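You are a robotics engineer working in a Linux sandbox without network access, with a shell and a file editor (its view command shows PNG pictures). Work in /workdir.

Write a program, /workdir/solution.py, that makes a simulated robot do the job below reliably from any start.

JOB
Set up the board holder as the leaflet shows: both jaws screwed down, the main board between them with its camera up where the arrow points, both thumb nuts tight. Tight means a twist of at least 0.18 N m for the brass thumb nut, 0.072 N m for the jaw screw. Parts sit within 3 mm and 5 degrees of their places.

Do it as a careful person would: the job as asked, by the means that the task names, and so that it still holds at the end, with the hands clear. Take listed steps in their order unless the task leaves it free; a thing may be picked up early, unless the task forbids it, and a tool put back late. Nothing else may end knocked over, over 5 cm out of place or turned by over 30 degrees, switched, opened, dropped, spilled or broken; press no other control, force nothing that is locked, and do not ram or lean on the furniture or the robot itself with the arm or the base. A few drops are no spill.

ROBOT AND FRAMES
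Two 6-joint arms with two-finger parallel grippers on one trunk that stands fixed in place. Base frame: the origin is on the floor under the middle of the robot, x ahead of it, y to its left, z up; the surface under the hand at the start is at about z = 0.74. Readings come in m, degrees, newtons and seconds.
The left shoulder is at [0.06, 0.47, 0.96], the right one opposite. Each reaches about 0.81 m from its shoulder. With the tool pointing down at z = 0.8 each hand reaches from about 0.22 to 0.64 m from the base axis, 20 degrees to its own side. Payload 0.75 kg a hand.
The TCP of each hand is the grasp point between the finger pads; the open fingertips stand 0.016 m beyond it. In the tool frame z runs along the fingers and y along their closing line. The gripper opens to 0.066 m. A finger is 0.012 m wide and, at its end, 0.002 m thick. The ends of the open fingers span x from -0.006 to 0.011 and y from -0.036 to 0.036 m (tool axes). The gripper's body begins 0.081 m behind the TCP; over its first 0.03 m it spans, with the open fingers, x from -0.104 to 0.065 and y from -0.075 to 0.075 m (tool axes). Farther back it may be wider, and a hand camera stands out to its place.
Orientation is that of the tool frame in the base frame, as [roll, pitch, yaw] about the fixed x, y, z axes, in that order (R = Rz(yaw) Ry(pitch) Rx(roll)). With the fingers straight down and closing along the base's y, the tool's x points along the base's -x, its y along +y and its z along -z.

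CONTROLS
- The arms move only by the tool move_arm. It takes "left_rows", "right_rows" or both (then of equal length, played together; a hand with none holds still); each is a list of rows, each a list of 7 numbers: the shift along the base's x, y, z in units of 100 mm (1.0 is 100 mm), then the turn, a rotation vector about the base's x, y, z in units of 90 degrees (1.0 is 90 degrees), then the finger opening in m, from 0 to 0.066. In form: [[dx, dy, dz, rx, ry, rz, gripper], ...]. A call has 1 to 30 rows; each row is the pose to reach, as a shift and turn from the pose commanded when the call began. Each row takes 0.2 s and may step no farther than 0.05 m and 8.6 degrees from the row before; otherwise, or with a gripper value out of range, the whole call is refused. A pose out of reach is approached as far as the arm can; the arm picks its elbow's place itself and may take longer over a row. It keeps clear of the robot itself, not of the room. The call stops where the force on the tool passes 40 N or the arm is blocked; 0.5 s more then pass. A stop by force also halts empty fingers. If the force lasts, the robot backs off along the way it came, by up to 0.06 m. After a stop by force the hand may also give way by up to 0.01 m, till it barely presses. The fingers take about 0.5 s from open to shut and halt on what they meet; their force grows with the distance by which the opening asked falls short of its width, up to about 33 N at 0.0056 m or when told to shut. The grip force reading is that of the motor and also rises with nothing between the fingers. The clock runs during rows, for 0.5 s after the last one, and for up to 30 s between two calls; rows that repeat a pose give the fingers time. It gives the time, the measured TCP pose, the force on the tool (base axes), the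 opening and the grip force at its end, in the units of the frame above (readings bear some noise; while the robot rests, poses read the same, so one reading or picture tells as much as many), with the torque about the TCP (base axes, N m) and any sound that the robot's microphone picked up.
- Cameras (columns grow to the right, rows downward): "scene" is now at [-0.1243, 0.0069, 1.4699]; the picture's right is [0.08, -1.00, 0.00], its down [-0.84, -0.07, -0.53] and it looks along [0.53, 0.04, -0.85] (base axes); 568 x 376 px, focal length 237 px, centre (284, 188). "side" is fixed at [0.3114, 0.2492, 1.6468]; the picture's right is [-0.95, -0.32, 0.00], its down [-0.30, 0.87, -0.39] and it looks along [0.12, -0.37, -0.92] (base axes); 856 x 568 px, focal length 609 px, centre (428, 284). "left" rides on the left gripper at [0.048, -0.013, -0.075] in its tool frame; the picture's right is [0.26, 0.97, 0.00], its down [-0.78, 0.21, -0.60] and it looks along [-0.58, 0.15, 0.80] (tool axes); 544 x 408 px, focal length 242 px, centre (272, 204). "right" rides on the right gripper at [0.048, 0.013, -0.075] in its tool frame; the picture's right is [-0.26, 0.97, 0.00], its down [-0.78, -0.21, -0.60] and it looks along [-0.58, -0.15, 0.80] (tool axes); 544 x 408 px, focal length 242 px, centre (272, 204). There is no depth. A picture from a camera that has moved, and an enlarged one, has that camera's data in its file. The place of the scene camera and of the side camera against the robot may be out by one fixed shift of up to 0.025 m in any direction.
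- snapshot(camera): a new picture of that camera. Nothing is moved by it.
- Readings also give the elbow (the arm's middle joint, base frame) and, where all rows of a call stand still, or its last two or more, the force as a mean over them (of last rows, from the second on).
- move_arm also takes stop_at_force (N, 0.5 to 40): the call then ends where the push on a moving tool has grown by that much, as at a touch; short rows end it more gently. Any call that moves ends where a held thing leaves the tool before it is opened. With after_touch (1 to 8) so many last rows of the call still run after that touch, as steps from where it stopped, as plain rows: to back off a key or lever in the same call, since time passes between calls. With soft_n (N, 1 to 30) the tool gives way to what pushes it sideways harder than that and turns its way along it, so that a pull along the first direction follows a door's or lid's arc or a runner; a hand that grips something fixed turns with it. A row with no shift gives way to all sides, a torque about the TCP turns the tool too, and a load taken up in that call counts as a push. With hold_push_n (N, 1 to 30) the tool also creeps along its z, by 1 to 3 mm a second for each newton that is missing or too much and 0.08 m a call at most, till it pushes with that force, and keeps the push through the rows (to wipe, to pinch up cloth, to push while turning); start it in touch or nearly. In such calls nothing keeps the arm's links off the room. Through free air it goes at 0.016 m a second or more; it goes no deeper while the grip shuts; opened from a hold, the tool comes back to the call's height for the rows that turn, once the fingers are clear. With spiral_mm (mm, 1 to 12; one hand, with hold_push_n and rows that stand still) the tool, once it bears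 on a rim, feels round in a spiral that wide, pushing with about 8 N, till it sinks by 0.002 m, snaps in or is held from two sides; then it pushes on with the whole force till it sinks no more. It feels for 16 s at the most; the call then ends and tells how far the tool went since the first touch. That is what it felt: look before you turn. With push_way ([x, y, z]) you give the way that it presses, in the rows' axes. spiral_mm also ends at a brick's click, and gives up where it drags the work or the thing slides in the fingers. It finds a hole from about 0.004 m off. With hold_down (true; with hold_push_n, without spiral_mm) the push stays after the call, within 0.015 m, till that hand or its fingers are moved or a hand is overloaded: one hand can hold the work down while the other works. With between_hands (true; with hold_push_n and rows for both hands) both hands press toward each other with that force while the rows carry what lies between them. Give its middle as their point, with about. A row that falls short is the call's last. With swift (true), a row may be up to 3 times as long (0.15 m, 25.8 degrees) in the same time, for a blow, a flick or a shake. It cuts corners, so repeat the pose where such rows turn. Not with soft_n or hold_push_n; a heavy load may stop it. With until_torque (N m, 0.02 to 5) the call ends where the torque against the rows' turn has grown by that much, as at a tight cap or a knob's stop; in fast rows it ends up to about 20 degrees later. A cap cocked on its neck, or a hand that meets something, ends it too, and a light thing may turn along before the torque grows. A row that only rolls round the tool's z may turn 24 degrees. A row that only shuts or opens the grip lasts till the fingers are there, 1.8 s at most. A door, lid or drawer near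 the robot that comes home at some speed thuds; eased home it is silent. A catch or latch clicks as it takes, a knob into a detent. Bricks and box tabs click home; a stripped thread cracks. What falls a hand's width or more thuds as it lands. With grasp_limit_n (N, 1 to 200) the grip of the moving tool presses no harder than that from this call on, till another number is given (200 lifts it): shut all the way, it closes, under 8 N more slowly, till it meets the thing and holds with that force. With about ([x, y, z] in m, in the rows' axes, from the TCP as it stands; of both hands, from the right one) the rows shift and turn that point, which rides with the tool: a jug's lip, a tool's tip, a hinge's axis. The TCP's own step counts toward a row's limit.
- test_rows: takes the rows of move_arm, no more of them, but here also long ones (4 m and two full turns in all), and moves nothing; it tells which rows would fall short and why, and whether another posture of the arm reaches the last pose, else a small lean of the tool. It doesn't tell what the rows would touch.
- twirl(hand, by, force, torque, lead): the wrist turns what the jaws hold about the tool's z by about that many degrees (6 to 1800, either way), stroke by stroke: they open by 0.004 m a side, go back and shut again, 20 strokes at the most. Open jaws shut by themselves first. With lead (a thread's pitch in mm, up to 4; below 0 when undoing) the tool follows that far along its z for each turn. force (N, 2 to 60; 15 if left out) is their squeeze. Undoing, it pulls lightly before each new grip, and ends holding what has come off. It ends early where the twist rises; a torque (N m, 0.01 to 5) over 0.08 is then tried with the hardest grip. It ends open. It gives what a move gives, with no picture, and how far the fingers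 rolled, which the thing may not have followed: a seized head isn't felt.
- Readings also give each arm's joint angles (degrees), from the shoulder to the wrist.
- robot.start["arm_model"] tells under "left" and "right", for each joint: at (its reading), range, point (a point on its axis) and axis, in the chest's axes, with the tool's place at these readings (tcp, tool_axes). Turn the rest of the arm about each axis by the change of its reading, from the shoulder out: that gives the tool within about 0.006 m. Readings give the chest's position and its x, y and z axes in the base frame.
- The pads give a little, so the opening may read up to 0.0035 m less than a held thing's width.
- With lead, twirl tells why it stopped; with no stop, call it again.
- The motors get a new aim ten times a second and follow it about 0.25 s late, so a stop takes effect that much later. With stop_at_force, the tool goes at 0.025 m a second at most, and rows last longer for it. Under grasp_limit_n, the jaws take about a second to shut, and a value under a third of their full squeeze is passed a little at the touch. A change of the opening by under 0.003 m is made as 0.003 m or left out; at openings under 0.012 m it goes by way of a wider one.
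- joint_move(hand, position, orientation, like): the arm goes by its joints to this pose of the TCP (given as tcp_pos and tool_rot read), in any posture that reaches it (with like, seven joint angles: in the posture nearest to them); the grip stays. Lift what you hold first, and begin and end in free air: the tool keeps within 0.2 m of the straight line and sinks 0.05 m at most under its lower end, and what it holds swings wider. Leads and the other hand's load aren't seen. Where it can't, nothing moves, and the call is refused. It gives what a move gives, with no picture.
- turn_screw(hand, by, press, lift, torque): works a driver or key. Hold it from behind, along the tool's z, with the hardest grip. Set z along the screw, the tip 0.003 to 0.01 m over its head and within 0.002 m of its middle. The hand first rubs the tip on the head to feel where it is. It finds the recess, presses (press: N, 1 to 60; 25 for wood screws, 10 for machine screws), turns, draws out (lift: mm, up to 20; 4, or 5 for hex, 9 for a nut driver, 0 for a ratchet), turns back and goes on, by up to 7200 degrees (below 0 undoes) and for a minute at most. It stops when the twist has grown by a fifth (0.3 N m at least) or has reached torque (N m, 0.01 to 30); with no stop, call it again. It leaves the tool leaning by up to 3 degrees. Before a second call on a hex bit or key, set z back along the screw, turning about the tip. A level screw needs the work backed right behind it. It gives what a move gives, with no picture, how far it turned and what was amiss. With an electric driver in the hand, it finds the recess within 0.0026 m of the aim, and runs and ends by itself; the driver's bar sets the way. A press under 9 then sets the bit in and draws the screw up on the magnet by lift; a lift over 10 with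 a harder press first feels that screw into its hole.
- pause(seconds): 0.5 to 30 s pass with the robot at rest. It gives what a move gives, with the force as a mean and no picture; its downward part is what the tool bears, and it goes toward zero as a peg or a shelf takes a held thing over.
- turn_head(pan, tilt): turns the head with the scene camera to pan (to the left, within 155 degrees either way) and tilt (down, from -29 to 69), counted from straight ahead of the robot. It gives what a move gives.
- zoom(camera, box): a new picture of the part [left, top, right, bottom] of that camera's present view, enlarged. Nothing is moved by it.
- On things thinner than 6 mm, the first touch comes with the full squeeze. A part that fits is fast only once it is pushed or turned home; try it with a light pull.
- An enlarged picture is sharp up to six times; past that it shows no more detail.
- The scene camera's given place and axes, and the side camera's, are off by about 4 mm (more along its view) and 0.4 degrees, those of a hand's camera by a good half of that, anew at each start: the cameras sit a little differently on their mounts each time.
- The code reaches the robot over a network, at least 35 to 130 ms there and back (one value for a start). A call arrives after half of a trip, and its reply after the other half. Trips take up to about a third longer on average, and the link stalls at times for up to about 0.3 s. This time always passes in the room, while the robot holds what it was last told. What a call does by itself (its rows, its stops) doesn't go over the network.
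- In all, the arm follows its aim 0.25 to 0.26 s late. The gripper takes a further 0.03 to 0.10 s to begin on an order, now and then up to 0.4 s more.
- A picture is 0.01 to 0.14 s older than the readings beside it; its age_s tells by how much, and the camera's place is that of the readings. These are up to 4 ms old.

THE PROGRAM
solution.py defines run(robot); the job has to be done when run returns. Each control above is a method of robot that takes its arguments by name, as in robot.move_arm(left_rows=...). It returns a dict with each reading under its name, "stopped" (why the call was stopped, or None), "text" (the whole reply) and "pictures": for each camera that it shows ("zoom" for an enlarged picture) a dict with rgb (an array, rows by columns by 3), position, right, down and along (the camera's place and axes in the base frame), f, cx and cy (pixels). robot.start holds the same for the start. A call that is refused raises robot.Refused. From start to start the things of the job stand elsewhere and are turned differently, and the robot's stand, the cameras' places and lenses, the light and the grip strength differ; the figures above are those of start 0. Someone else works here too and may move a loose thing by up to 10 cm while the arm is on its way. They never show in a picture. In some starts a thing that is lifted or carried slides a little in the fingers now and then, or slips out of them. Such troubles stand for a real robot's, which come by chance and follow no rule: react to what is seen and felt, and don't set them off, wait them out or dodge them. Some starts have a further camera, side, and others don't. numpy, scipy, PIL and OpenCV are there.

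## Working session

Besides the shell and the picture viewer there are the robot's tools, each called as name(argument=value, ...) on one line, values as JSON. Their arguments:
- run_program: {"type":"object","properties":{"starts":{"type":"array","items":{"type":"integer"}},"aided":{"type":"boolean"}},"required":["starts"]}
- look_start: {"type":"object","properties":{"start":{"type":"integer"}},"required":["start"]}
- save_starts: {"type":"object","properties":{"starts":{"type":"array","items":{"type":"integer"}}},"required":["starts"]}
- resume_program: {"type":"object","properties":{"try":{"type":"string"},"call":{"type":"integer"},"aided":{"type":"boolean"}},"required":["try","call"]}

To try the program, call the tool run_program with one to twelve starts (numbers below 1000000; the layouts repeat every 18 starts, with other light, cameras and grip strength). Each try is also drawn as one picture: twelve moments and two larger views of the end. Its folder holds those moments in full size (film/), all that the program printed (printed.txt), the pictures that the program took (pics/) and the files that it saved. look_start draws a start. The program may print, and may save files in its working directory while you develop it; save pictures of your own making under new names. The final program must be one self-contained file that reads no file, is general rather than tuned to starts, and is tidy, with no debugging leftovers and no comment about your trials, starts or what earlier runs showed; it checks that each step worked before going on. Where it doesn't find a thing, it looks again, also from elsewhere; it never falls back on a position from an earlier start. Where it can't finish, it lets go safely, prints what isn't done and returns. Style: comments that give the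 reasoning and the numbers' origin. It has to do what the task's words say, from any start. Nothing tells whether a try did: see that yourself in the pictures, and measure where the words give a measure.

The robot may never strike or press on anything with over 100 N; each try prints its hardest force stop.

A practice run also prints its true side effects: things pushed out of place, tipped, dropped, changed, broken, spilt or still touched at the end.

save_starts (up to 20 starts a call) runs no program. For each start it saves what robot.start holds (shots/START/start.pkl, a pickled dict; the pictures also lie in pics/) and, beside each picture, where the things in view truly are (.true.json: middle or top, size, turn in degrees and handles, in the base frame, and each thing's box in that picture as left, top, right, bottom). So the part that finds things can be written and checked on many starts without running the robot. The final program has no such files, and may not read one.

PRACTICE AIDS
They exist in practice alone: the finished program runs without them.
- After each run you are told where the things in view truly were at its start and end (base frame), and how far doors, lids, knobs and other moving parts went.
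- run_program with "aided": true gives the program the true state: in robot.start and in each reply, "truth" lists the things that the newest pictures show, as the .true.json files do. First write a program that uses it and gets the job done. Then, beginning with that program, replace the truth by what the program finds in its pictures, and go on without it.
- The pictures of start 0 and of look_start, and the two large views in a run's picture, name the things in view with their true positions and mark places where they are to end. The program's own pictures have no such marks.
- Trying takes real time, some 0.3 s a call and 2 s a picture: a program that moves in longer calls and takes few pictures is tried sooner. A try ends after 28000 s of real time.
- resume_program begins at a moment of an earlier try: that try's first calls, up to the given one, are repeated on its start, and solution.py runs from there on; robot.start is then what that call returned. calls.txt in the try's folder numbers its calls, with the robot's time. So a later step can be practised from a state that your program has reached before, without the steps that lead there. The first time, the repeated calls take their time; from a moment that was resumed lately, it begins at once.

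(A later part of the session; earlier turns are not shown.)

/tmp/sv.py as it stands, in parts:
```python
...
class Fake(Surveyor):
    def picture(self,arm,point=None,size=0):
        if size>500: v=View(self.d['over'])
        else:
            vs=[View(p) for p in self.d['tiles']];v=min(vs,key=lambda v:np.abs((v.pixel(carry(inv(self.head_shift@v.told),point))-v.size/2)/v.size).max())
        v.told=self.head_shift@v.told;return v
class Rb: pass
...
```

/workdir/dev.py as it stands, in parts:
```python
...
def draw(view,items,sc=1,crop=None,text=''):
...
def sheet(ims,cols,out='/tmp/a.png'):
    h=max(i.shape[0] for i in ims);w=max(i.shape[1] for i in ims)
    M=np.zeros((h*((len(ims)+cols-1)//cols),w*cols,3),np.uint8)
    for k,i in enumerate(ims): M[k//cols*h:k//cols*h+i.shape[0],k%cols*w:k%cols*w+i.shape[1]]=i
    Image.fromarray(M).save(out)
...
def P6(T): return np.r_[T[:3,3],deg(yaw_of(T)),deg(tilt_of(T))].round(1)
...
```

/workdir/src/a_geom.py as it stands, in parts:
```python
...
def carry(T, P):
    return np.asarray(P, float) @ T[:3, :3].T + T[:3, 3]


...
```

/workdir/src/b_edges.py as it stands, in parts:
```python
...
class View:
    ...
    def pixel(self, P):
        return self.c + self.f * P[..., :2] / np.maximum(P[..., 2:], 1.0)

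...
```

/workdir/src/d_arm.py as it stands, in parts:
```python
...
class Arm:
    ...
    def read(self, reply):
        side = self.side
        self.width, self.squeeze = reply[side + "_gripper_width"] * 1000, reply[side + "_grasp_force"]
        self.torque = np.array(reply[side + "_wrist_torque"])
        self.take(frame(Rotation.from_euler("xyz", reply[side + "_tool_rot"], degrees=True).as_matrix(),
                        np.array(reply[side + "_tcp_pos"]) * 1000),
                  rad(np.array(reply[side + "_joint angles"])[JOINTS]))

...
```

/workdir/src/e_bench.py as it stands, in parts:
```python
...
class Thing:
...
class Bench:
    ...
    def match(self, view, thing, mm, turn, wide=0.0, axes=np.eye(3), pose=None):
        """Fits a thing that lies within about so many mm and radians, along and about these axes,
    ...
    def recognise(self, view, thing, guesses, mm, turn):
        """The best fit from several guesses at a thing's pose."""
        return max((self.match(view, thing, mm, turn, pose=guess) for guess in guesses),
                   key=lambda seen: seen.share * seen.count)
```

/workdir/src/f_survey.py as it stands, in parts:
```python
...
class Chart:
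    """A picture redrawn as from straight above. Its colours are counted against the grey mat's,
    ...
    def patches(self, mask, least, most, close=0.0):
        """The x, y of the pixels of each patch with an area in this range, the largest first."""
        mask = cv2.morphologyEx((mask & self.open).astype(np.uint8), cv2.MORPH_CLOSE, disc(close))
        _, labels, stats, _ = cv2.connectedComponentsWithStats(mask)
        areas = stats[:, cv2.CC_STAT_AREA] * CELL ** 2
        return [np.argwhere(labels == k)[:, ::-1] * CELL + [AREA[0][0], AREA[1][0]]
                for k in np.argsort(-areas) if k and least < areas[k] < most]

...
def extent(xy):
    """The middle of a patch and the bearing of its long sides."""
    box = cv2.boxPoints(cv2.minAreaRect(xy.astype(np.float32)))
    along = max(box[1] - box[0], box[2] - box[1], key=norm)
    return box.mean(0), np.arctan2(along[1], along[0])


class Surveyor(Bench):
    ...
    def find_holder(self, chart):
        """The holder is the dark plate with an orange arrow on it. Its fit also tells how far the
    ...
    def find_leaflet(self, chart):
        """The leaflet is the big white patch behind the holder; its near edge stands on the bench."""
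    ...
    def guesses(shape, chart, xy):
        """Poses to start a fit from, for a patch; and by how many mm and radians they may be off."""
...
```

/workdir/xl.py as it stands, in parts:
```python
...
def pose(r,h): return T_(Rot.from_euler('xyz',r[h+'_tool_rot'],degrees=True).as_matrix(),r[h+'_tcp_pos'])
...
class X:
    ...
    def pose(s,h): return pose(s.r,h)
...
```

```bash
cd /workdir; cat src/f_survey.py; cat dev.py; cat /tmp/sv.py
```

```text
# ----------------------------------------------------------------------------------------------
# The survey: coloured patches in a view from above, each checked by fitting its shape
# ----------------------------------------------------------------------------------------------

AREA = (150.0, 950.0), (-560.0, 480.0)   # the bench in front of the robot, in x and y
CELL = 2.0                               # mm a pixel of the chart
LEAFLET_LEAN, LEAFLET_HIGH = rad(25), 310.0
LYING = np.arctan((HEAD_R - SHANK_R) / SHANK)   # a lying screw rests on its head's rim and its tip


def disc(mm):
    return cv2.getStructuringElement(cv2.MORPH_ELLIPSE, (2 * round(mm / CELL) + 1,) * 2)


def prism(xy, high):
    s = Shape()
    hull = np.float32([xy - 1, xy + 1, xy + (1, -1)]).reshape(-1, 2)
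    s.solids.append(Solid([[*p, z] for p in cv2.boxPoints(cv2.minAreaRect(hull)) for z in (TABLE, TABLE + high)]))
    return Thing(s, np.eye(4))


def lying(x, y, toward):
    """The pose of a screw that lies with its middle at x, y and its head toward this bearing."""
    return flat(x, y, TABLE + 3.7, toward) @ frame(exp([0, np.pi / 2 - LYING, 0])) @ shift(z=-(SHANK + HEAD) / 2)


class Chart:
    """A picture redrawn as from straight above. Its colours are counted against the grey mat's,
    fitted as a smooth surface, so that neither the light nor the camera's colour cast matters."""

    def __init__(self, view):
        self.view, self.level = view, TABLE + 6
        x, y = np.meshgrid(*(np.arange(*ends, CELL) for ends in AREA))
        P = carry(inv(view.camera), np.stack([x, y, 0 * x + self.level], -1))
        self.open = view.shows(P.reshape(-1, 3)).reshape(x.shape)
        shade = np.log(view.colour(view.pixel(P)) + 8)
        u, v = (x - 500) / 400, y / 400
        terms = np.stack([u ** 0, u, v, u * u, u * v, v * v], -1)
        mat = np.median(shade[self.open & (np.abs(x - 460) < 130) & (np.abs(y + 30) < 330)], 0) + 0 * shade
        for near in (0.16, 0.12, 0.1, 0.1):
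            bare = self.largest(self.open & (norm(shade - mat, axis=-1) < near * np.sqrt(3))
                                & (np.ptp(shade - mat, axis=-1) < 0.1))
            mat = terms @ np.linalg.lstsq(terms[bare][::7], shade[bare][::7], rcond=None)[0]
        self.mat = np.zeros(x.shape, np.uint8)
        cv2.fillConvexPoly(self.mat, cv2.convexHull(np.argwhere(bare)[:, ::-1].astype(np.int32)), 1)
        ratio, inside = np.exp(shade - mat), cv2.erode(self.mat, disc(4)) > 0
        r, g, b = np.moveaxis(ratio / ratio.sum(-1, keepdims=True), -1, 0)
        light = ratio.mean(-1).astype(np.float32)
        self.gold = (r - b > 0.2) & (g - b > 0.1) & (cv2.dilate(self.mat, disc(60)) > 0)
        self.blue, self.green, self.red, self.white, self.dark = (mask & inside for mask in (
            b - r > 0.2, (2 * g - r - b > 0.13) & (g > b), (r - g > 0.2) & (g - b < 0.1),
            (light > 1.08) & (np.abs(r - b) < 0.1), light < 0.62))
        self.glint = np.abs(light - cv2.medianBlur(cv2.medianBlur(light, 5), 5)) * inside

    @staticmethod
    def largest(mask):
        _, labels, stats, _ = cv2.connectedComponentsWithStats(cv2.morphologyEx(mask.astype(np.uint8), cv2.MORPH_OPEN, disc(4)))
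        if len(stats) < 2:
            raise Trouble("the mat isn't in view")
        return labels == 1 + stats[1:, cv2.CC_STAT_AREA].argmax()

    @staticmethod
    def cells(xy):
        return ((xy - [AREA[0][0], AREA[1][0]]) / CELL).round().astype(np.int32)

    def patches(self, mask, least, most, close=0.0):
        """The x, y of the pixels of each patch with an area in this range, the largest first."""
        mask = cv2.morphologyEx((mask & self.open).astype(np.uint8), cv2.MORPH_CLOSE, disc(close))
        _, labels, stats, _ = cv2.connectedComponentsWithStats(mask)
        areas = stats[:, cv2.CC_STAT_AREA] * CELL ** 2
        return [np.argwhere(labels == k)[:, ::-1] * CELL + [AREA[0][0], AREA[1][0]]
                for k in np.argsort(-areas) if k and least < areas[k] < most]

    def raised(self, xy, z):
        """Where points of the chart truly are if they lie at the height z."""
        eye = self.view.camera[:3, 3]
        return eye[:2] + (xy - eye[:2]) * (eye[2] - z) / (eye[2] - self.level)

    def cover(self, thing, margin):
        """Takes what a known thing hides out of the search."""
        eye, mask = self.view.camera[:3, 3], np.zeros(self.open.shape, np.uint8)
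        for solid in thing.shape.solids:
            P = carry(thing.pose, solid.points)
            xy = eye[:2] + (P[:, :2] - eye[:2]) * (eye[2] - self.level) / np.maximum(eye[2] - P[:, 2:], 30)
            cv2.fillConvexPoly(mask, cv2.convexHull(self.cells(xy)), 1)
        self.open &= cv2.dilate(mask, disc(margin)) == 0


def extent(xy):
    """The middle of a patch and the bearing of its long sides."""
    box = cv2.boxPoints(cv2.minAreaRect(xy.astype(np.float32)))
    along = max(box[1] - box[0], box[2] - box[1], key=norm)
    return box.mean(0), np.arctan2(along[1], along[0])


class Surveyor(Bench):
    leaflet = None

    def overview(self, pan, tilt):
        self.call("turn_head", pan=pan, tilt=tilt)
        self.head = self.shoot("scene", None)
        return Chart(self.picture(None, np.array([450, -40, TABLE]), 700))

    def find_holder(self, chart):
        """The holder is the dark plate with an orange arrow on it. Its fit also tells how far the
        head's camera is off in height; its place then defines the frame that all else goes by."""
        around = cv2.blur(chart.dark.astype(np.float32), (30, 30)) > 0.5
        for xy in chart.patches(chart.gold & around, 120, 700):
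            x, y = chart.raised(xy.mean(0), TABLE + PLATE)
            holder, view = Thing(HOLDER, None), self.picture(None, np.array([x, y, TABLE]), 220)
            guesses = [flat(x, y, TABLE, yaw) for yaw in rad(np.arange(0, 360, 10))]
            seen = self.recognise(view, holder, guesses, (10, 10, 15), (0.007, 0.007, 0.1))
            if seen.good:
                self.head_shift = shift(z=TABLE - seen.place[2, 3]) @ self.head_shift
                self.holder = Thing(HOLDER, flat(*seen.place[:2, 3], TABLE, yaw_of(seen.place)))
                return True
        return False

    def find_leaflet(self, chart):
        """The leaflet is the big white patch behind the holder; its near edge stands on the bench."""
        for xy in chart.patches(cv2.morphologyEx(chart.white.astype(np.uint8), cv2.MORPH_OPEN, disc(2)) > 0, 1e4, 1e6, 6):
            hull = cv2.approxPolyDP(cv2.convexHull(xy.astype(np.float32)), 6, True)[:, 0]
            a, b = max(zip(hull, np.roll(hull, -1, 0)), key=lambda e: e[0][1] - e[1][1] - abs(e[0][0] - e[1][0]))
            a, b = chart.raised(np.array([a, b]), TABLE)
            if norm(a - b) > 150 and abs((a + b)[1] / 2 - self.holder.pose[1, 3]) < 250:
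                s, half = Shape(), norm(a - b) / 2 + 5
                back, top = LEAFLET_HIGH * np.sin(LEAFLET_LEAN), LEAFLET_HIGH * np.cos(LEAFLET_LEAN)
                s.solids.append(Solid([[x, y, z] for x, z in ((-3, 0), (back, top), (back + 40, 0)) for y in (-half, half)]))
                self.leaflet = Thing(s, flat(*(a + b) / 2, TABLE, np.arctan2(b[0] - a[0], a[1] - b[1])))
                return True
        return False

    @staticmethod
    def guesses(shape, chart, xy):
        """Poses to start a fit from, for a patch; and by how many mm and radians they may be off."""
        middle, bearing = extent(xy)
        x, y = chart.raised(middle, TABLE + (4 if shape is SCREW else shape.solids[0].middle[2]))
        round_about, level = rad(np.arange(0, 360, 15)), ((5, 5, 2), (0.01, 0.01, 0.15))
        if shape is JAW:
            return [flat(x, y, TABLE, yaw) for yaw in round_about], *level
        if shape is BOARD:   # flat on the mat, on its 11 mm rest, or propped up against that
            return [flat(*chart.raised(middle, TABLE + z), TABLE + z, bearing + yaw) @ frame(exp([rad(roll), 0, 0]))
                    for yaw in (0, np.pi) for z, roll in ((0, 0), (11, 0), (7, 17), (7, -17))], (6, 6, 4), (0.15,) * 3
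        if shape is SCREW:
            return [lying(x + dx, y + dy, yaw) for yaw in round_about
                    for dx, dy in ((0, 0), (4, 0), (-4, 0), (0, 4), (0, -4))], (2, 2, 1), (0.02, 0.02, 0.15)
        return [flat(x + dx, y, TABLE, bearing + yaw) for dx in (-5, 0, 5)
                for yaw in ((-0.15, 0, 0.15) if shape is BLOCK else (0,))], *level

    def identify(self, chart, shape, patches, wanted):
        """Looks closely at each patch; the best fits join the loose things."""
        found = []
        for xy in patches if wanted > 0 else ():
            guesses, mm, turn = self.guesses(shape, chart, xy)
            thing = Thing(shape, guesses[0])
            view = self.picture(chart.view.arm, thing.middle, 150)
            seen = self.recognise(view, thing, guesses, mm, turn)
            thing.pose = seen.place
            filled = self.holes(view, thing) if shape is BLOCK else []
            if seen.share > 0.6 and filled is not None:
                found.append((seen.share, thing, filled))
        for _, thing, filled in sorted(found, key=lambda entry: -entry[0])[:wanted]:
            self.loose += [thing] + [Thing(SCREW, thing.pose @ shift(x, 0, BLOCK_SEAT)) for x in filled]
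            chart.cover(thing, 3)

    @staticmethod
    def holes(view, block):
        """Which of the block's holes have a screw; None if it has no holes, as the board's rest."""
        def light(x, z):
            P = np.vstack([ring(x, 0, z, r) for r in (0.7, 2, 3.3)])
            return view.colour(view.pixel(carry(inv(view.camera) @ block.pose, P))[None]).sum(-1)
        white, places = np.median(light(0, BLOCK_HIGH)), (-BLOCK_X, BLOCK_X)
        if all(light(x, BLOCK_HIGH).min() < 0.7 * white for x in places):
            return [x for x in places if (light(x, BLOCK_SEAT + SHANK + HEAD) < 0.8 * white).mean() > 0.2]

    def survey(self, chart):
        """Finds the loose parts anew, and what else lies about."""
        def wanted(shape, count):
            return count - sum(thing.shape is shape for thing in self.fitted + self.loose)

        self.loose, self.clutter, self.mat = [], [self.leaflet], chart.mat
        for thing in self.things:
            chart.cover(thing, 3)
        for shape, mask, least, most, count in ((JAW, chart.blue, 1200, 6000, 2), (NUT, chart.gold, 250, 1500, 2),
                                                (BOARD, chart.green, 1000, 7000, 1), (BLOCK, chart.white, 900, 4500, 1)):
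            self.identify(chart, shape, chart.patches(mask, least, most, 6)[:4], wanted(shape, count))
        # The driver's handle is red at both ends, and its shaft goes on from the smaller one.
        reds = [chart.raised(xy, TABLE + 17) for xy in chart.patches(chart.red, 40, 2000, 2)[:2]]
        if reds:
            collar, way = reds[-1].mean(0), unit(reds[-1].mean(0) - reds[0].mean(0))
            shaft = np.vstack([ring(*(collar + way * k), 0, 4)[:, :2] for k in (0, 50)])
            self.clutter += [prism(np.vstack(reds), 34), prism(shaft, 19)]
        self.clutter += [prism(xy, 11) for xy in chart.patches(chart.white, 150, 3000, 4)]
        for thing in self.clutter:
            chart.cover(thing, 3)
        specks = [xy for xy in chart.patches(chart.glint > 0.09, 16, 500, 4) if np.ptp(xy, axis=0).max() < 36]
        specks.sort(key=lambda xy: -chart.glint[tuple(chart.cells(xy).T[::-1])].sum())
        self.identify(chart, SCREW, specks[:4], wanted(SCREW, 2))
"""loads the source parts for offline work"""
import glob,pickle,sys,os,time,json
for _f in sorted(glob.glob('/workdir/src/[a-y]_*.py')): exec(compile(open(_f).read(),_f,'exec'))
from PIL import Image
np.set_printoptions(precision=2,suppress=True,linewidth=200)
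def draw(view,items,sc=1,crop=None,text=''):
    im=cv2.resize(np.clip(view.rgb,0,255).astype(np.uint8),None,fx=sc,fy=sc,interpolation=cv2.INTER_CUBIC)
    for it in items:
        shape,pose=it[:2];others=it[2] if len(it)>2 else ()
        gr=max(1,shape.rough*view.f/norm(pose[:3,3]));fd=find_edges(view,shape,pose,round(2*gr),others)
        if fd is None: continue
        off=misfit(view,pose,fd)[0]
        for u,o in zip(view.pixel(carry(pose,fd[0][:,:3])),off):
            cv2.circle(im,tuple(((u*sc-.5)*16).astype(int)),14,(0,255,0) if abs(o)<gr else (255,0,0),-1,cv2.LINE_AA,4)
    if crop is not None: im=im[int(crop[1]*sc):int(crop[3]*sc),int(crop[0]*sc):int(crop[2]*sc)].copy()
    cv2.putText(im,text,(4,14),0,.5,(255,0,255),1)
    return im
def sheet(ims,cols,out='/tmp/a.png'):
    h=max(i.shape[0] for i in ims);w=max(i.shape[1] for i in ims)
    M=np.zeros((h*((len(ims)+cols-1)//cols),w*cols,3),np.uint8)
    for k,i in enumerate(ims): M[k//cols*h:k//cols*h+i.shape[0],k%cols*w:k%cols*w+i.shape[1]]=i
    Image.fromarray(M).save(out)
def loadpic(path):
    p=json.load(open(path[:-4]+'.json'));p={k:np.array(v) if isinstance(v,list) else v for k,v in p.items()}
    p['rgb']=np.array(Image.open(path).convert('RGB'));return p
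def rectify(view,pose,xs,ys,z,res):
    X,Y=np.meshgrid(np.arange(xs[0],xs[1],1/res),np.arange(ys[1],ys[0],-1/res))
    return np.clip(view.colour(view.pixel(carry(pose,np.stack([X,Y,X*0+z],-1)))),0,255).astype(np.uint8)
LAY={0:(486,-28),1:(387,-78),2:(387,-78),9:(387,-78),3:(536,25),5:(536,25),17:(536,25),4:(537,-127),6:(436,22),7:(536,-78),14:(536,-78),8:(437,-78),10:(437,-28),11:(586,-78),15:(586,-78),12:(486,-77),13:(536,-28),16:(486,73)}
def P6(T): return np.r_[T[:3,3],deg(yaw_of(T)),deg(tilt_of(T))].round(1)
def G6(A,B): return (gap(A,B)*[1,1,1,57.3,57.3,57.3]).round(2)
_n=[0]
def shot(b,view,things,tag=''):
    _n[0]+=1
    im=draw(view,[(t.shape,inv(view.camera)@t.pose,b.hiders(view,t)) for t in things],text='%d %s'%(_n[0],tag))
    Image.fromarray(im).save('d%03d.jpg'%_n[0],quality=88)
def truth_bench(robot,lay):
    b=Bench(robot);b.holder=Thing('holder',HOLDER,flat(*LAY[lay],TABLE,-np.pi/2));b.things.append(b.holder);seen=set()
    for f in sorted(glob.glob('/workdir/shots/%d/pics/*.true.json'%lay)):
        for t in json.load(open(f))['things']:
            c=np.array(t['centre'])*1000
            if tuple(c) in seen: continue
            seen.add(tuple(c))
            for key,sh,z in(('holder jaw',JAW,TABLE),('thumb nut',NUT,TABLE),('main board',BOARD,c[2]-2),('jaw screw',SCREW,744)):
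                if key in t['name']: b.things.append(Thing(key.split()[-1],sh,flat(c[0],c[1],z,rad(t['yaw']))))
    b.things.append(Thing('block',BLOCK,b.holder.pose@shift(-215,-66,0)))
    return b
def fit_eye(b,arm):
    v=b.picture(arm,carry(arm.pose,TIP),110);v.blockers=[];T=inv(arm.eye)
    f=fit(v,fingers_shape(arm.width),T,(24,12,6,3,2),(T,spread(2.5,rad(.3))));print('eye',f.share,G6(inv(f.pose),arm.eye));arm.eye=inv(f.pose)
def aim_at(arm,point,heading,lean,dist=190):
    R=posture(heading,lean);return frame(R,point-R@(arm.eye[:3,3]+dist*unit([-0.42,arm.sign*0.08,0.9])))
def calib(b,arm):
    p=b.holder.pose[:3,3]+(0,0,14);hd=np.arctan2(*(p-arm.shoulder)[1::-1])
    for k,(dh,ln) in enumerate(((0,20),(35,30),(-35,30))):
        T=aim_at(arm,p,hd+rad(dh),rad(ln),220)
        while arm.joints(T) is None: ln+=4;T=aim_at(arm,p,hd+rad(dh),rad(ln),220)
        arm.go(T)
        if k==0: fit_eye(b,arm)
        v=b.picture(arm);old=arm.pose;print('reg',b.register(v,60 if k==0 else 15),G6(arm.pose,old))
def park(arm): arm.go(nudge(arm.pose,np.r_[0,0,max(0,880-arm.pose[2,3]),0,0,0]),frame(posture(0,0),(300,arm.sign*400,980)))
def tip_at(p,heading,lean):
    R=posture(heading,lean);return frame(R,np.asarray(p)-R@TIP)
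def up(T,z): return shift(z=z)@T

def txt(r): return [l for l in r['text'].split('\n') if not l.startswith(('left','right','clock','chest','head'))]
def tru(b,arm,name): return [[round(c*1000) for c in t['centre']]+[t['yaw'],t['tilt']] for t in b.call('snapshot',camera=arm.side).get('truth',[]) if name in t['name']]
def xpick(b,arm,thing,G,opening,ref=None,size=90):
    ref=ref or thing;rel=inv(ref.pose)@thing.pose;T=lambda z:up(thing.pose@G,z)
    arm.go(up(arm.pose,max(0,850-arm.pose[2,3])),T(90),T(40),grip=opening)
    v=b.picture(arm,ref.pose[:3,3],size);s=b.match(v,ref,(8,8,1),(.004,.004,.05),30);print(ref.name,s.share,G6(s.place,ref.pose));ref.pose=s.place;thing.pose=ref.pose@rel;shot(b,v,[ref,thing],'hover')
    arm.go(T(14));v=b.picture(arm,ref.pose[:3,3],size);s=b.match(v,ref,(1.5,1.5,1),(.004,.004,.01));print(ref.name,s.share,G6(s.place,ref.pose));ref.pose=s.place;thing.pose=ref.pose@rel
    for z in(7,3,0): arm.creep(T(z),TIP)
    print('at',G6(arm.pose,T(0)));hold=inv(arm.pose)@thing.pose
    arm.pinch(0);print('grip',arm.width,arm.squeeze);hold[1,3]=(inv(G))[1,3];arm.held,arm.hold=thing,hold
    arm.go(up(arm.pose,10));arm.go(up(arm.pose,40))
    v=b.picture(arm,thing.pose[:3,3],size*.7 if ref is thing else 40);s=b.match(v,thing,(1,1,1),(.03,.03,.01));print('held',s.share,G6(s.place,thing.pose));arm.hold=inv(arm.pose)@s.place;arm.update();shot(b,v,[thing],'held')
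def xinsert(b,arm,goal,point,depth,push=3):
    t=arm.held;T=lambda z:up(goal,z)@inv(arm.hold);pt=carry(arm.hold,point);where=lambda:carry(inv(goal),carry(t.pose,point))-point
    arm.go(T(40),T(14))
    for attempt in range(6):
        v=b.picture(arm);old=arm.pose;print('reg',b.register(v),G6(arm.pose,old))
        if attempt==0: shot(b,v,[b.holder,t],'over')
        for z in(7,4,2,1.5,1.5,1.5):
            arm.creep(T(z),pt);w=where()
            if z<3 and (norm(w[:2])<.5 or w[2]<.7): break
        arm.go(shift(0,0,-w[2]-depth-push)@shift(*(-w[:2]*0))@arm.pose);w2=where();print('try',w,w2)
        if w2[2]<-depth/2: return
        arm.go(T(12),pressing=True)
exec(open('/workdir/dev.py').read())
class Fake(Surveyor):
    def picture(self,arm,point=None,size=0):
        if size>500: v=View(self.d['over'])
        else:
            vs=[View(p) for p in self.d['tiles']];v=min(vs,key=lambda v:np.abs((v.pixel(carry(inv(self.head_shift@v.told),point))-v.size/2)/v.size).max())
        v.told=self.head_shift@v.told;return v
class Rb: pass
ims=[]
for f in sorted(glob.glob('runs/027_*/x.pkl')):
    d=pickle.load(open(f,'rb'));rb=Rb();rb.start=d['start'];b=Fake(rb);b.d=d;t0=time.time()
    ch=Chart(b.picture(None,None,700));ok=b.find_holder(ch);ch=Chart(b.picture(None,None,700));ok2=b.find_leaflet(ch);b.survey(ch)
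    print(f[9:17],ok,ok2,P6(b.holder.pose)[[0,1,3]],b.head_shift[2,3].round(1),P6(b.leaflet.pose)[[0,1,3]],'%.1fs'%(time.time()-t0))
    tr=[t for t in d['truth']];off=b.holder.pose[:2,3]-LAY[int(f[14:16])%18];o=[]
    for t in [t for t in b.loose if t.shape is not BLOCK]:
        nm={JAW:'holder jaw',NUT:'nut',BOARD:'main board',BLOCK:'screw',SCREW:'jaw screw'}[t.shape];q=min([x for x in tr if nm in x['name']],key=lambda x:norm(np.array(x['centre'][:2])*1000-t.middle[:2]+off))
        e=t.middle-np.array(q['centre'])*1000-[*off,0];o.append('%s(%.0f %.0f %.0f)'%(nm[-3:],*e)+(' y%.0f t%.0f/%d'%(deg(wrap(yaw_of(t.pose)-rad(q['yaw']))),deg(tilt_of(t.pose)),q['tilt']) if t.shape is BOARD else (' head%.0f'%deg(np.arctan2(t.pose[1,2],t.pose[0,2])) if tilt_of(t.pose)>1 else '')))
    print('   ',' '.join(o))
    im=np.clip(ch.view.colour(ch.view.pixel(carry(inv(ch.view.camera),np.stack([*np.meshgrid(*(np.arange(*e,CELL) for e in AREA)),0*ch.glint+746],-1)))),0,255).astype(np.uint8).copy();im[~ch.open|(ch.mat==0)]//=2;im[(ch.glint>.09)&ch.open]=(255,0,255)
    for c in b.clutter: cv2.polylines(im,[cv2.convexHull(((carry(c.pose,c.shape.solids[0].points)[:,:2]-[150,-560])/2).astype(np.int32))],True,(255,255,0))
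    ims.append(np.ascontiguousarray(im.transpose(1,0,2)[::-1,::-1])[90:])
sheet(ims[:9],3)
```

```bash
cd /workdir; cat /tmp/probe_screw.py | head -80; echo ------; cat /tmp/probe_board.py | head -60; ls runs | tr '\n' ' '; ls shots
```

```text
exec(open('/workdir/dev.py').read())
def run(robot):
    b=truth_bench(robot,1);L,R=b.arms;park(R);calib(b,L);H=b.holder.pose
    jaw=max([t for t in b.things if t.name=='jaw'],key=lambda t:t.pose[1,3])
    xpick(b,L,jaw,tip_at((0,0,6),rad(180),0),66,size=110)
    goal=H@flat(-JAW_X,0,STUD_TOP,np.pi)
    xinsert(b,L,goal,np.array([-9,0,0.]),4)
    for z in(-14,-22,-27,-29): L.go(up(goal,z)@inv(L.hold),pressing=z==-29);print(z,P6(inv(H)@jaw.pose))
    L.ease();L.pinch(66);L.held=None;L.go(up(L.pose,30))
    v=b.picture(L);b.register(v);s=b.match(v,jaw,1,.02);jaw.pose=s.place;print('jaw',s.share,P6(inv(H)@jaw.pose),tru(b,L,'jaw'));shot(b,v,[b.holder,jaw],'seated')
    screw=min([t for t in b.things if t.name=='screw'],key=lambda t:t.pose[1,3]);block=b.things[-1]
    screw.pose=block.pose@shift(18,0,4)
    xpick(b,L,screw,tip_at((0,0,SHANK-0.5),rad(45),0),22,block,100)
    goal=frame(screw.pose[:3,:3],carry(jaw.pose,(19,0,12)));goal=flat(*goal[:3,3],yaw_of(goal))
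    xinsert(b,L,goal,np.zeros(3),4)
    for z in(-10,-14,-18):
        L.go(up(goal,z)@inv(L.hold),pressing=z<-10);v=b.picture(L);b.register(v);print(z,P6(inv(H)@screw.pose),tru(b,L,'screw'))
    shot(b,v,[b.holder,jaw,screw],'in')
    if carry(L.pose,TIP)[2]>774: return
    c=carry(H,(-HOLE_X,0,0));z=carry(L.pose,TIP)[2];L.held=None
    at=lambda h,z:tip_at((c[0],c[1],z),rad(h),0)
    h0=deg(yaw_of(L.pose@frame(np.diag([-1.,1,-1]))));print('h0',h0,deg(L.q),deg(L.limits).T)
    me=lambda:[t for t in tru(b,L,'jaw screw') if abs(t[1]-10)<9]
    for i in range(15):
        tq=[];hs=np.linspace(h0,-150,4)
        for a,e in zip(hs,hs[1:]):
            r=L.follow([at(h,z-1.5) for h in np.linspace(a,e,int((a-e)/8)+2)[1:]],pressing=True);tq.append(float(L.torque[2]))
        err=G6(L.pose,at(-150,z))
        print(i,r['stopped'],tq,err,L.width,me())
        q0=L.q;L.ease();q1=L.q;L.pinch(16);print(deg(q1-q0),deg(L.q-q1)) if i<2 else 0;h0=30;z=max(z-.5,TABLE+DECK+.5)
        L.follow([at(h,z+2) for h in np.linspace(-150,h0,24)[1:]]);L.creep(at(h0,z),TIP);L.pinch(0)
        if i%4==0:v=b.picture(L,c+(0,0,28),60);shot(b,v,[],'turn')
    L.pinch(16);L.go(up(L.pose,40))
------
exec(open('/workdir/dev.py').read())
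def place_jaw(b,A,jaw,k):
    H=b.holder.pose;seat=H@flat(k*JAW_X,0,STUD_TOP,0 if k>0 else np.pi)
    hd=min((0,np.pi),key=lambda h:abs(wrap(yaw_of(jaw.pose)+h-(-A.sign*1.0))))
    xpick(b,A,jaw,tip_at((0,0,6),hd,0),66,size=110)
    xinsert(b,A,seat,np.array([-9,0,0.]),4)
    for z in(-14,-22,-27,-29): A.go(up(seat,z)@inv(A.hold),pressing=z==-29)
    A.ease();A.pinch(66);A.held=None;A.go(up(A.pose,30));jaw.pose=up(seat,PLATE-STUD_TOP);print('JAW',tru(b,A,'holder jaw'))
def run(robot):
    lay=int(os.getcwd().split('start')[-1])%18
    b=truth_bench(robot,lay);L,R=b.arms;H=b.holder.pose;jaws=sorted([t for t in b.things if t.name=='jaw'],key=lambda t:t.pose[1,3])
    park(R);calib(b,L);place_jaw(b,L,jaws[1],-1);park(L);calib(b,R);place_jaw(b,R,jaws[0],1)
    board=[t for t in b.things if t.name=='board'][0];A=R
    hd=min((0,np.pi),key=lambda h:abs(wrap(yaw_of(board.pose)+h-1.0)))
    G=tip_at((0,0,-2.5),hd,0) if lay==2 else tip_at((30,0,1),hd,0)
    xpick(b,A,board,G,58 if lay==2 else 30,size=150);print('BOARD',tru(b,A,'main board'),A.width)
    seat=H@shift(z=DECK)
    A.go(up(seat,40)@inv(A.hold),up(seat,22)@inv(A.hold));v=b.picture(A);b.register(v);shot(b,v,[b.holder,board,*jaws],'board over')
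    for z in(12,7,5,5,2,-1,-3): A.creep(up(seat,z)@inv(A.hold),TIP);print(z,P6(inv(seat)@board.pose))
    A.ease();A.pinch(A.width+12);A.held=None;A.go(up(A.pose,30));print('BOARD',tru(b,A,'main board'));board.pose=seat
    v=b.picture(A);b.register(v);shot(b,v,[b.holder,board,*jaws],'board in')
    nut=min([t for t in b.things if t.name=='nut'],key=lambda t:norm(t.pose[:2,3]-(400,-250)));nut.pose=flat(*nut.pose[:3,3],0)
    xpick(b,A,nut,tip_at((0,0,5),rad(60),0),44,size=70)
    c=carry(H,(STUD_X,0,STUD_TOP));goal=flat(*c,yaw_of(nut.pose));xinsert(b,A,goal,np.zeros(3),4)
    A.go(up(goal,-10)@inv(A.hold),pressing=True);z=carry(A.pose,TIP)[2];A.held=None
    at=lambda h,z:tip_at((c[0],c[1],z),rad(h),0);h0=60;me=lambda:[t[2:4] for t in tru(b,A,'nut') if norm(t[:2]-c[:2])<9]
    for i in range(18):
        r=A.follow([at(h,z-1.5) for h in np.linspace(h0,-30,int((h0+30)/8)+2)[1:]],pressing=True,until_torque=.08)
        print(i,r['stopped'],A.width,round(carry(A.pose,TIP)[2],1),me())
        if r['stopped']: break
        A.ease();A.pinch(38);h0=150;z=max(z-.5,TABLE+DECK+6)
        A.follow([at(h,z+2) for h in np.linspace(-30,h0,24)[1:]]);A.creep(at(h0,z),TIP);A.pinch(0)
    for tq in(.05,.1,.15,.2,.25,.3,.35,.4,.5,.6,.8):
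        r=robot.move_arm(right_rows=[[0,0,0,0,0,-(i+1)/90,0] for i in range(15)],until_torque=tq);print(tq,bool(r['stopped']),r['right_wrist_torque'][2],me(),txt(r)[2:])
    robot.move_arm(right_rows=[[0,0,0,0,0,0,.04]]);robot.move_arm(right_rows=[[0,0,.4,0,0,0,.04]])
002_start12 003_start6 004_start6 004_start9 005_start6 006_start3 006_start6 007_start3 008_start3 009_start3 010_start10 010_start28 010_start46 011_start3 012_start3 013_start3 014_start1 015_start1 016_start15 016_start3 017_start1 018_start1 019_start1 020_start1 020_start19 021_start19 022_start19 023_start19 024_start2 024_start9 025_start2 025_start9 026_start2 027_start21 027_start22 027_start24 027_start25 027_start29 027_start32 027_start35 027_start46 027_start48 027_start51 0
1
10
11
12
13
14
15
16
17
2
3
4
5
6
7
8
9
```

View /workdir/start0/pics/000_side.png

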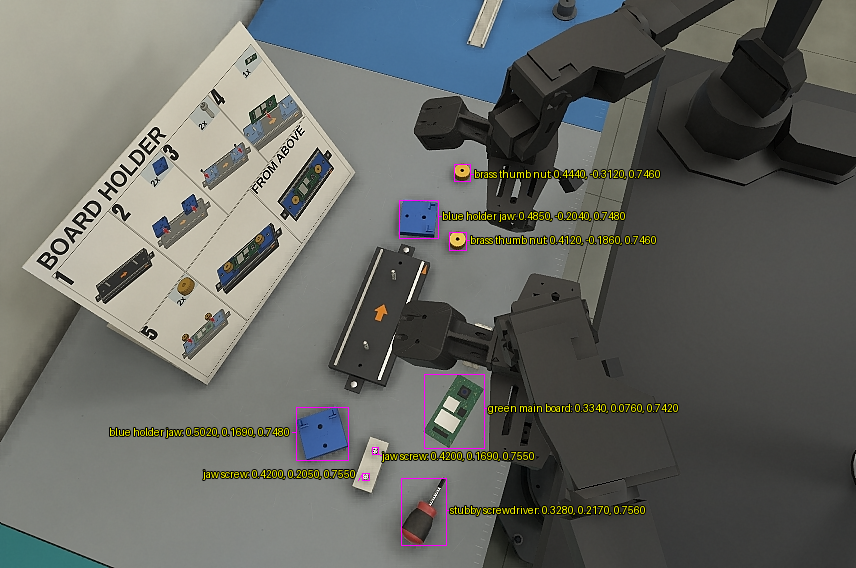

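```bash
cd /workdir; rm -f /tmp/a.png; python /tmp/sv.py 2>&1 | cut -c1-220; python - <<'E'
import json,glob
for s in range(18):
    seen={}
    for f in sorted(glob.glob('/workdir/shots/%d/pics/*.true.json'%s)):
        for t in json.load(open(f))['things']:
            seen[(t['name'],tuple(round(c*1000) for c in t['centre']))]=(t['yaw'],t['tilt'])
    print(s,' '.join('%s(%d,%d,%d|%d%s)'%(k[0].split()[-1][:5],k[1][0],k[1][1],k[1][2]-740,v[0],'' if not v[1] else ' t%d'%v[1]) for k,v in sorted(seen.items())))
E
```

```text
start21/ True True [528.5  25.5 -90.3] -13.8 [661.4 -98.8  -2.5] 4.5s
    jaw(3 1 -6) jaw(7 3 -6) nut(-0 3 1) nut(1 3 -0) ard(1 3 -2) y0 t0/0 rew(4 4 -1) rew(4 4 -1)
start22/ True True [ 540.3 -121.2  -90.5] -31.3 [726.1 -27.2 -11.3] 4.5s
    jaw(3 -1 -5) jaw(6 0 -5) nut(-1 2 -1) nut(0 1 -1) rew(5 2 -3) rew(6 2 -3)
start24/ True True [434.4  19.1 -89.8] -18.0 [620.1  54.5 -11.6] 4.7s
    jaw(3 -1 -5) jaw(2 1 -5) nut(1 -1 0) nut(1 -1 0) ard(1 -0 -3) y0 t16/15 rew(2 0 -2) rew(2 0 -2)
start25/ True True [540.9 -79.9 -90.2] -9.7 [755.2 -76.6  -3.9] 4.1s
    jaw(5 -2 -5) jaw(6 0 -8) nut(1 -1 0) nut(2 -1 1) ard(3 0 -3) y-1 t2/0 rew(4 1 -3) rew(4 1 -3)
start29/ True True [590.2 -73.4 -90.1] -10.0 [696.7 -64.5   1.1] 11.9s
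    jaw(4 -2 -5) jaw(3 0 -5) nut(1 -0 -0) nut(-0 -1 1) rew(3 0 -2) rew(-5 -1 0) head31
start32/ True True [523.  -78.1 -90.3] -20.9 [620.1 -92.8   0. ] 7.3s
    jaw(5 -2 -7) jaw(8 1 -8) nut(-1 1 1) nut(1 0 -0) ard(3 -1 -5) y-0 t6/7 rew(4 1 -3) rew(4 0 1) head-172
start35/ True True [546.   10.9 -90.1] -4.4 [708.7 -46.4  -8.3] 5.0s
    jaw(6 1 -7) jaw(6 4 -9) nut(2 2 0) nut(2 2 -0) ard(1 3 -1) y-0 t7/7 rew(2 3 -2) rew(2 3 -3)
start46/ True True [438.2 -32.6 -90.3] -20.2 [563.7 -35.3   7.2] 4.6s
    jaw(3 -0 -6) jaw(8 1 -8) nut(0 -0 0) nut(0 -0 -0) ard(3 -0 -4) y-0 t2/0 rew(5 1 -2) rew(5 1 -2)
start48/ True True [485.5 -70.6 -89.7] -17.0 [ 694.7 -107.9   -6.6] 4.9s
    jaw(5 2 -6) jaw(5 -0 -5) nut(2 1 -0) nut(1 1 1) ard(1 -1 -4) y-0 t21/20 rew(2 1 -2) rew(2 1 -2)
start51/ True True [586.3 -80.4 -89.7] -15.5 [787.5 -54.5  11.7] 4.9s
    jaw(7 -3 -6) jaw(3 1 -6) nut(3 -2 0) nut(3 -2 0) ard(2 -1 -1) y1 t0/0 rew(2 0 -3) rew(2 0 -3)
0 jaw(485,-204,8|13) jaw(502,169,8|127) nut(412,-186,6|-58) nut(444,-312,6|1) board(334,76,2|-103) screw(420,169,15|-90) screw(420,205,15|-90) screw(328,217,16|-102)
1 jaw(384,107,8|154) jaw(445,-313,8|163) nut(291,-212,6|-53) nut(311,-340,6|-107) board(235,-72,13|-100) screw(320,119,15|-90) screw(320,155,15|-90) leafl(604,-29,133|-99) screw(243,171,16|-58)
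2 jaw(426,-259,8|-33) jaw(437,116,8|-167) nut(272,-362,6|-66) nut(303,-218,6|-80) board(287,13,2|-123) screw(320,119,15|-90) screw(320,155,15|-90) screw(217,159,16|-83)
3 jaw(567,-173,8|8) jaw(680,220,8|-173) nut(331,-143,6|-77) nut(384,-58,6|87) board(340,35,2|-87) screw(470,219,15|-90) screw(470,255,15|-90) screw(359,159,16|-71)
4 jaw(537,68,8|151) jaw(572,-363,8|-98) nut(412,-372,6|-104) nut(430,-317,6|-144) board(357,-95,10|-119 t20) screw(470,69,15|-90) screw(470,105,15|-90) screw(339,63,16|-82)
5 jaw(542,242,8|-167) jaw(634,-196,8|-24) nut(531,-243,6|-114) nut(560,-134,6|-90) cover(535,-873,26|-90) board(445,-117,2|-64) screw(470,219,15|-90) screw(470,255,15|-90) leafl(746,150,133|-83) screw(368,276,16|-113) screw(417,-685,70|137 t92)
6 jaw(443,269,8|-177) jaw(459,-175,8|-16) nut(273,-166,6|-116) nut(274,-116,6|-11) board(316,36,8|-94 t15) screw(370,219,15|-90) screw(370,255,15|-90) leafl(706,36,133|-102) screw(305,262,16|-90)
7 jaw(531,-299,8|13) jaw(660,125,8|-74) nut(404,-184,6|166) nut(555,-376,6|-113) board(373,-74,13|-78) screw(470,119,15|-90) screw(470,155,15|-90) screw(438,225,16|-121)
8 jaw(426,185,8|-176) jaw(476,-284,8|-30) nut(328,-216,6|-89) nut(420,-377,6|-143) board(317,-36,2|-59) screw(370,119,15|-90) screw(370,155,15|-90) leafl(721,-50,133|-76) screw(308,86,16|-65)
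9 jaw(390,-258,8|-4) jaw(476,139,8|-98) nut(235,-176,6|-57) nut(239,-251,6|-27) board(266,39,2|-93) screw(320,119,15|-90) screw(320,155,15|-90) leafl(614,-174,133|-93) screw(227,180,16|-79)
10 jaw(293,-136,8|95) jaw(469,178,8|-173) nut(365,-284,6|-54) nut(437,-201,6|12) board(268,-24,13|-103) screw(370,169,15|-90) screw(370,205,15|-90) leafl(649,-19,133|-82) screw(300,132,16|-91)
11 jaw(588,125,8|-94) jaw(637,-330,8|-6) nut(467,-237,6|-107) nut(531,-250,6|-55) cover(585,-972,26|-90) board(410,-15,8|-108 t17) screw(504,86,3|-147 t82) screw(520,119,15|-90) screw(438,161,16|-67) screw(468,-785,70|137 t92)
12 jaw(588,-264,8|55) jaw(602,32,8|60) nut(312,-225,6|-120) nut(465,-354,6|-108) board(353,-37,10|-89 t20) screw(420,119,15|-90) screw(420,155,15|-90) leafl(781,-127,133|-96) screw(318,113,16|-69)
13 jaw(563,-212,8|18) jaw(575,187,8|153) nut(345,-139,6|148) nut(559,-286,6|-97) board(439,-132,2|-72) screw(470,169,15|-90) screw(470,205,15|-90) leafl(754,-121,133|-80) screw(415,107,16|-68)
14 jaw(543,156,8|21) jaw(545,-291,8|-19) nut(467,-216,6|-99) nut(562,-374,6|-98) board(385,-151,8|-89 t7) screw(453,43,3|9 t82) screw(470,155,15|-90) leafl(721,-89,133|-90) screw(374,51,16|-69)
15 jaw(590,-319,8|-2) jaw(625,121,8|-156) nut(393,-279,6|-65) nut(460,-258,6|-113) board(453,-169,2|-121) screw(520,119,15|-90) screw(520,155,15|-90) screw(437,108,16|-98)
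16 jaw(584,278,8|-176) jaw(599,-121,8|16) nut(314,-113,6|-106) nut(412,-202,6|-55) board(325,-26,2|-100) screw(420,269,15|-90) screw(420,305,15|-90) leafl(777,147,133|-87) screw(309,194,16|-61)
17 jaw(521,-182,8|-7) jaw(615,273,8|-152) nut(397,-116,6|-72) nut(433,-221,6|-104) board(343,13,8|-101 t7) screw(470,219,15|-90) screw(470,255,15|-90) leafl(784,-47,133|-99) screw(342,172,16|-72)
```

```bash
cd /workdir; cat > /tmp/sv2.py <<'E'
exec(open('/tmp/sv.py').read().split('ims=[]')[0])
ims=[]
for s in (22,29,32,25):
    d=pickle.load(open('runs/027_start%d/x.pkl'%s,'rb'));rb=Rb();rb.start=d['start'];b=Fake(rb);b.d=d
    ch=Chart(b.picture(None,None,700));ok=b.find_holder(ch);ch=Chart(b.picture(None,None,700));b.find_leaflet(ch)
    tr=[t for t in d['truth'] if 'main board' in t['name']][0];c=np.array(tr['centre'])*1000
    for xy in ch.patches(ch.green,300,9000,6):
        gs,mm,turn=b.guesses(BOARD,ch,xy);th=Thing(BOARD,gs[0]);v=b.picture(None,th.middle,150)
        print(s,len(xy)*4,extent(xy),c,tr['yaw'],tr['tilt'],[(round(b.match(v,th,mm,turn,pose=g).share,2)) for g in gs])
        se=b.recognise(v,th,gs,mm,turn);u=v.pixel(se.pose[:3,3]);print(P6(se.place))
        ims.append(draw(v,[(BOARD,se.pose)],2,(max(0,u[0]-110),max(0,u[1]-70),u[0]+110,u[1]+70)))
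    tr=[t for t in d['truth'] if 'stubby' in t['name']][0];c=np.array(tr['centre'])*1000;v=b.picture(None,c,150);u=v.pixel(carry(inv(v.camera),c))
    ims.append(draw(v,[],2,(max(0,u[0]-110),max(0,u[1]-70),u[0]+110,u[1]+70)))
sheet(ims,2)
E
rm -f /tmp/a.png; python /tmp/sv2.py
```

```text
22 1624 (array([ 352.81, -105.34], dtype=float32), np.float32(1.063698)) [357. -95. 750.] -119.0 20 [np.float64(0.44), np.float64(0.45), np.float64(0.44), np.float64(0.44), np.float64(0.39), np.float64(0.38), np.float64(0.4), np.float64(0.43)]
[353.  -99.5 749.7  57.4  20.9]
22 684 (array([ 788.12, -184.53], dtype=float32), np.float32(-0.24497868)) [357. -95. 750.] -119.0 20 [np.float64(0.31), np.float64(0.28), np.float64(0.26), np.float64(0.3), np.float64(0.32), np.float64(0.33), np.float64(0.33), np.float64(0.33)]
[ 785.1 -185.1  747.   161.9    6. ]
22 484 (array([381.67, -55.43], dtype=float32), np.float32(-0.40489188)) [357. -95. 750.] -119.0 20 [np.float64(0.1), np.float64(0.31), np.float64(0.16), np.float64(0.22), np.float64(0.2), np.float64(0.19), np.float64(0.21), np.float64(0.3)]
[378.7 -65.1 737.8 160.5  25.1]
29 1284 (array([407.3, -39.1], dtype=float32), np.float32(-0.3217507)) [410. -15. 748.] -108.0 17 [np.float64(0.27), np.float64(0.2), np.float64(0.18), np.float64(0.26), np.float64(0.2), np.float64(0.18), np.float64(0.21), np.float64(0.19)]
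[410.9 -39.6 739.1 -15.   29.5]
29 692 (array([ 788.9, -221.3], dtype=float32), np.float32(-0.32175082)) [410. -15. 748.] -108.0 17 [np.float64(0.32), np.float64(0.33), np.float64(0.19), np.float64(0.33), np.float64(0.19), np.float64(0.29), np.float64(0.3), np.float64(0.17)]
[ 776.7 -219.1  750.9  -18.9   14.5]
29 472 (array([428.47,  26.48], dtype=float32), np.float32(-0.18822168)) [410. -15. 748.] -108.0 17 [np.float64(0.17), np.float64(0.13), np.float64(0.29), np.float64(0.22), np.float64(0.15), np.float64(0.19), np.float64(0.21), np.float64(0.1)]
[428.3  24.6 745.6  -2.1  79.3]
32 2712 (array([ 372.19, -150.96], dtype=float32), np.float32(1.5232131)) [ 385. -151.  748.] -89.0 7 [np.float64(0.54), np.float64(0.54), np.float64(0.54), np.float64(0.54), np.float64(0.98), np.float64(0.98), np.float64(0.98), np.float64(0.98)]
[ 374.8 -151.8  742.7  -89.2    6.4]
25 2804 (array([382.6 , -76.16], dtype=float32), np.float32(-1.3597028)) [373. -74. 753.] -78.0 0 [np.float64(0.99), np.float64(0.99), np.float64(0.99), np.float64(0.99), np.float64(0.54), np.float64(0.55), np.float64(0.55), np.float64(0.55)]
[381.  -75.8 749.4 -78.6   1.7]
25 472 (array([ 843.77, -238.15], dtype=float32), np.float32(-0.19739574)) [373. -74. 753.] -78.0 0 [np.float64(0.28), np.float64(0.29), np.float64(0.26), np.float64(0.27), np.float64(0.3), np.float64(0.25), np.float64(0.29), np.float64(0.21)]
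[ 849.7 -240.1  739.7  169.4    5.7]
```

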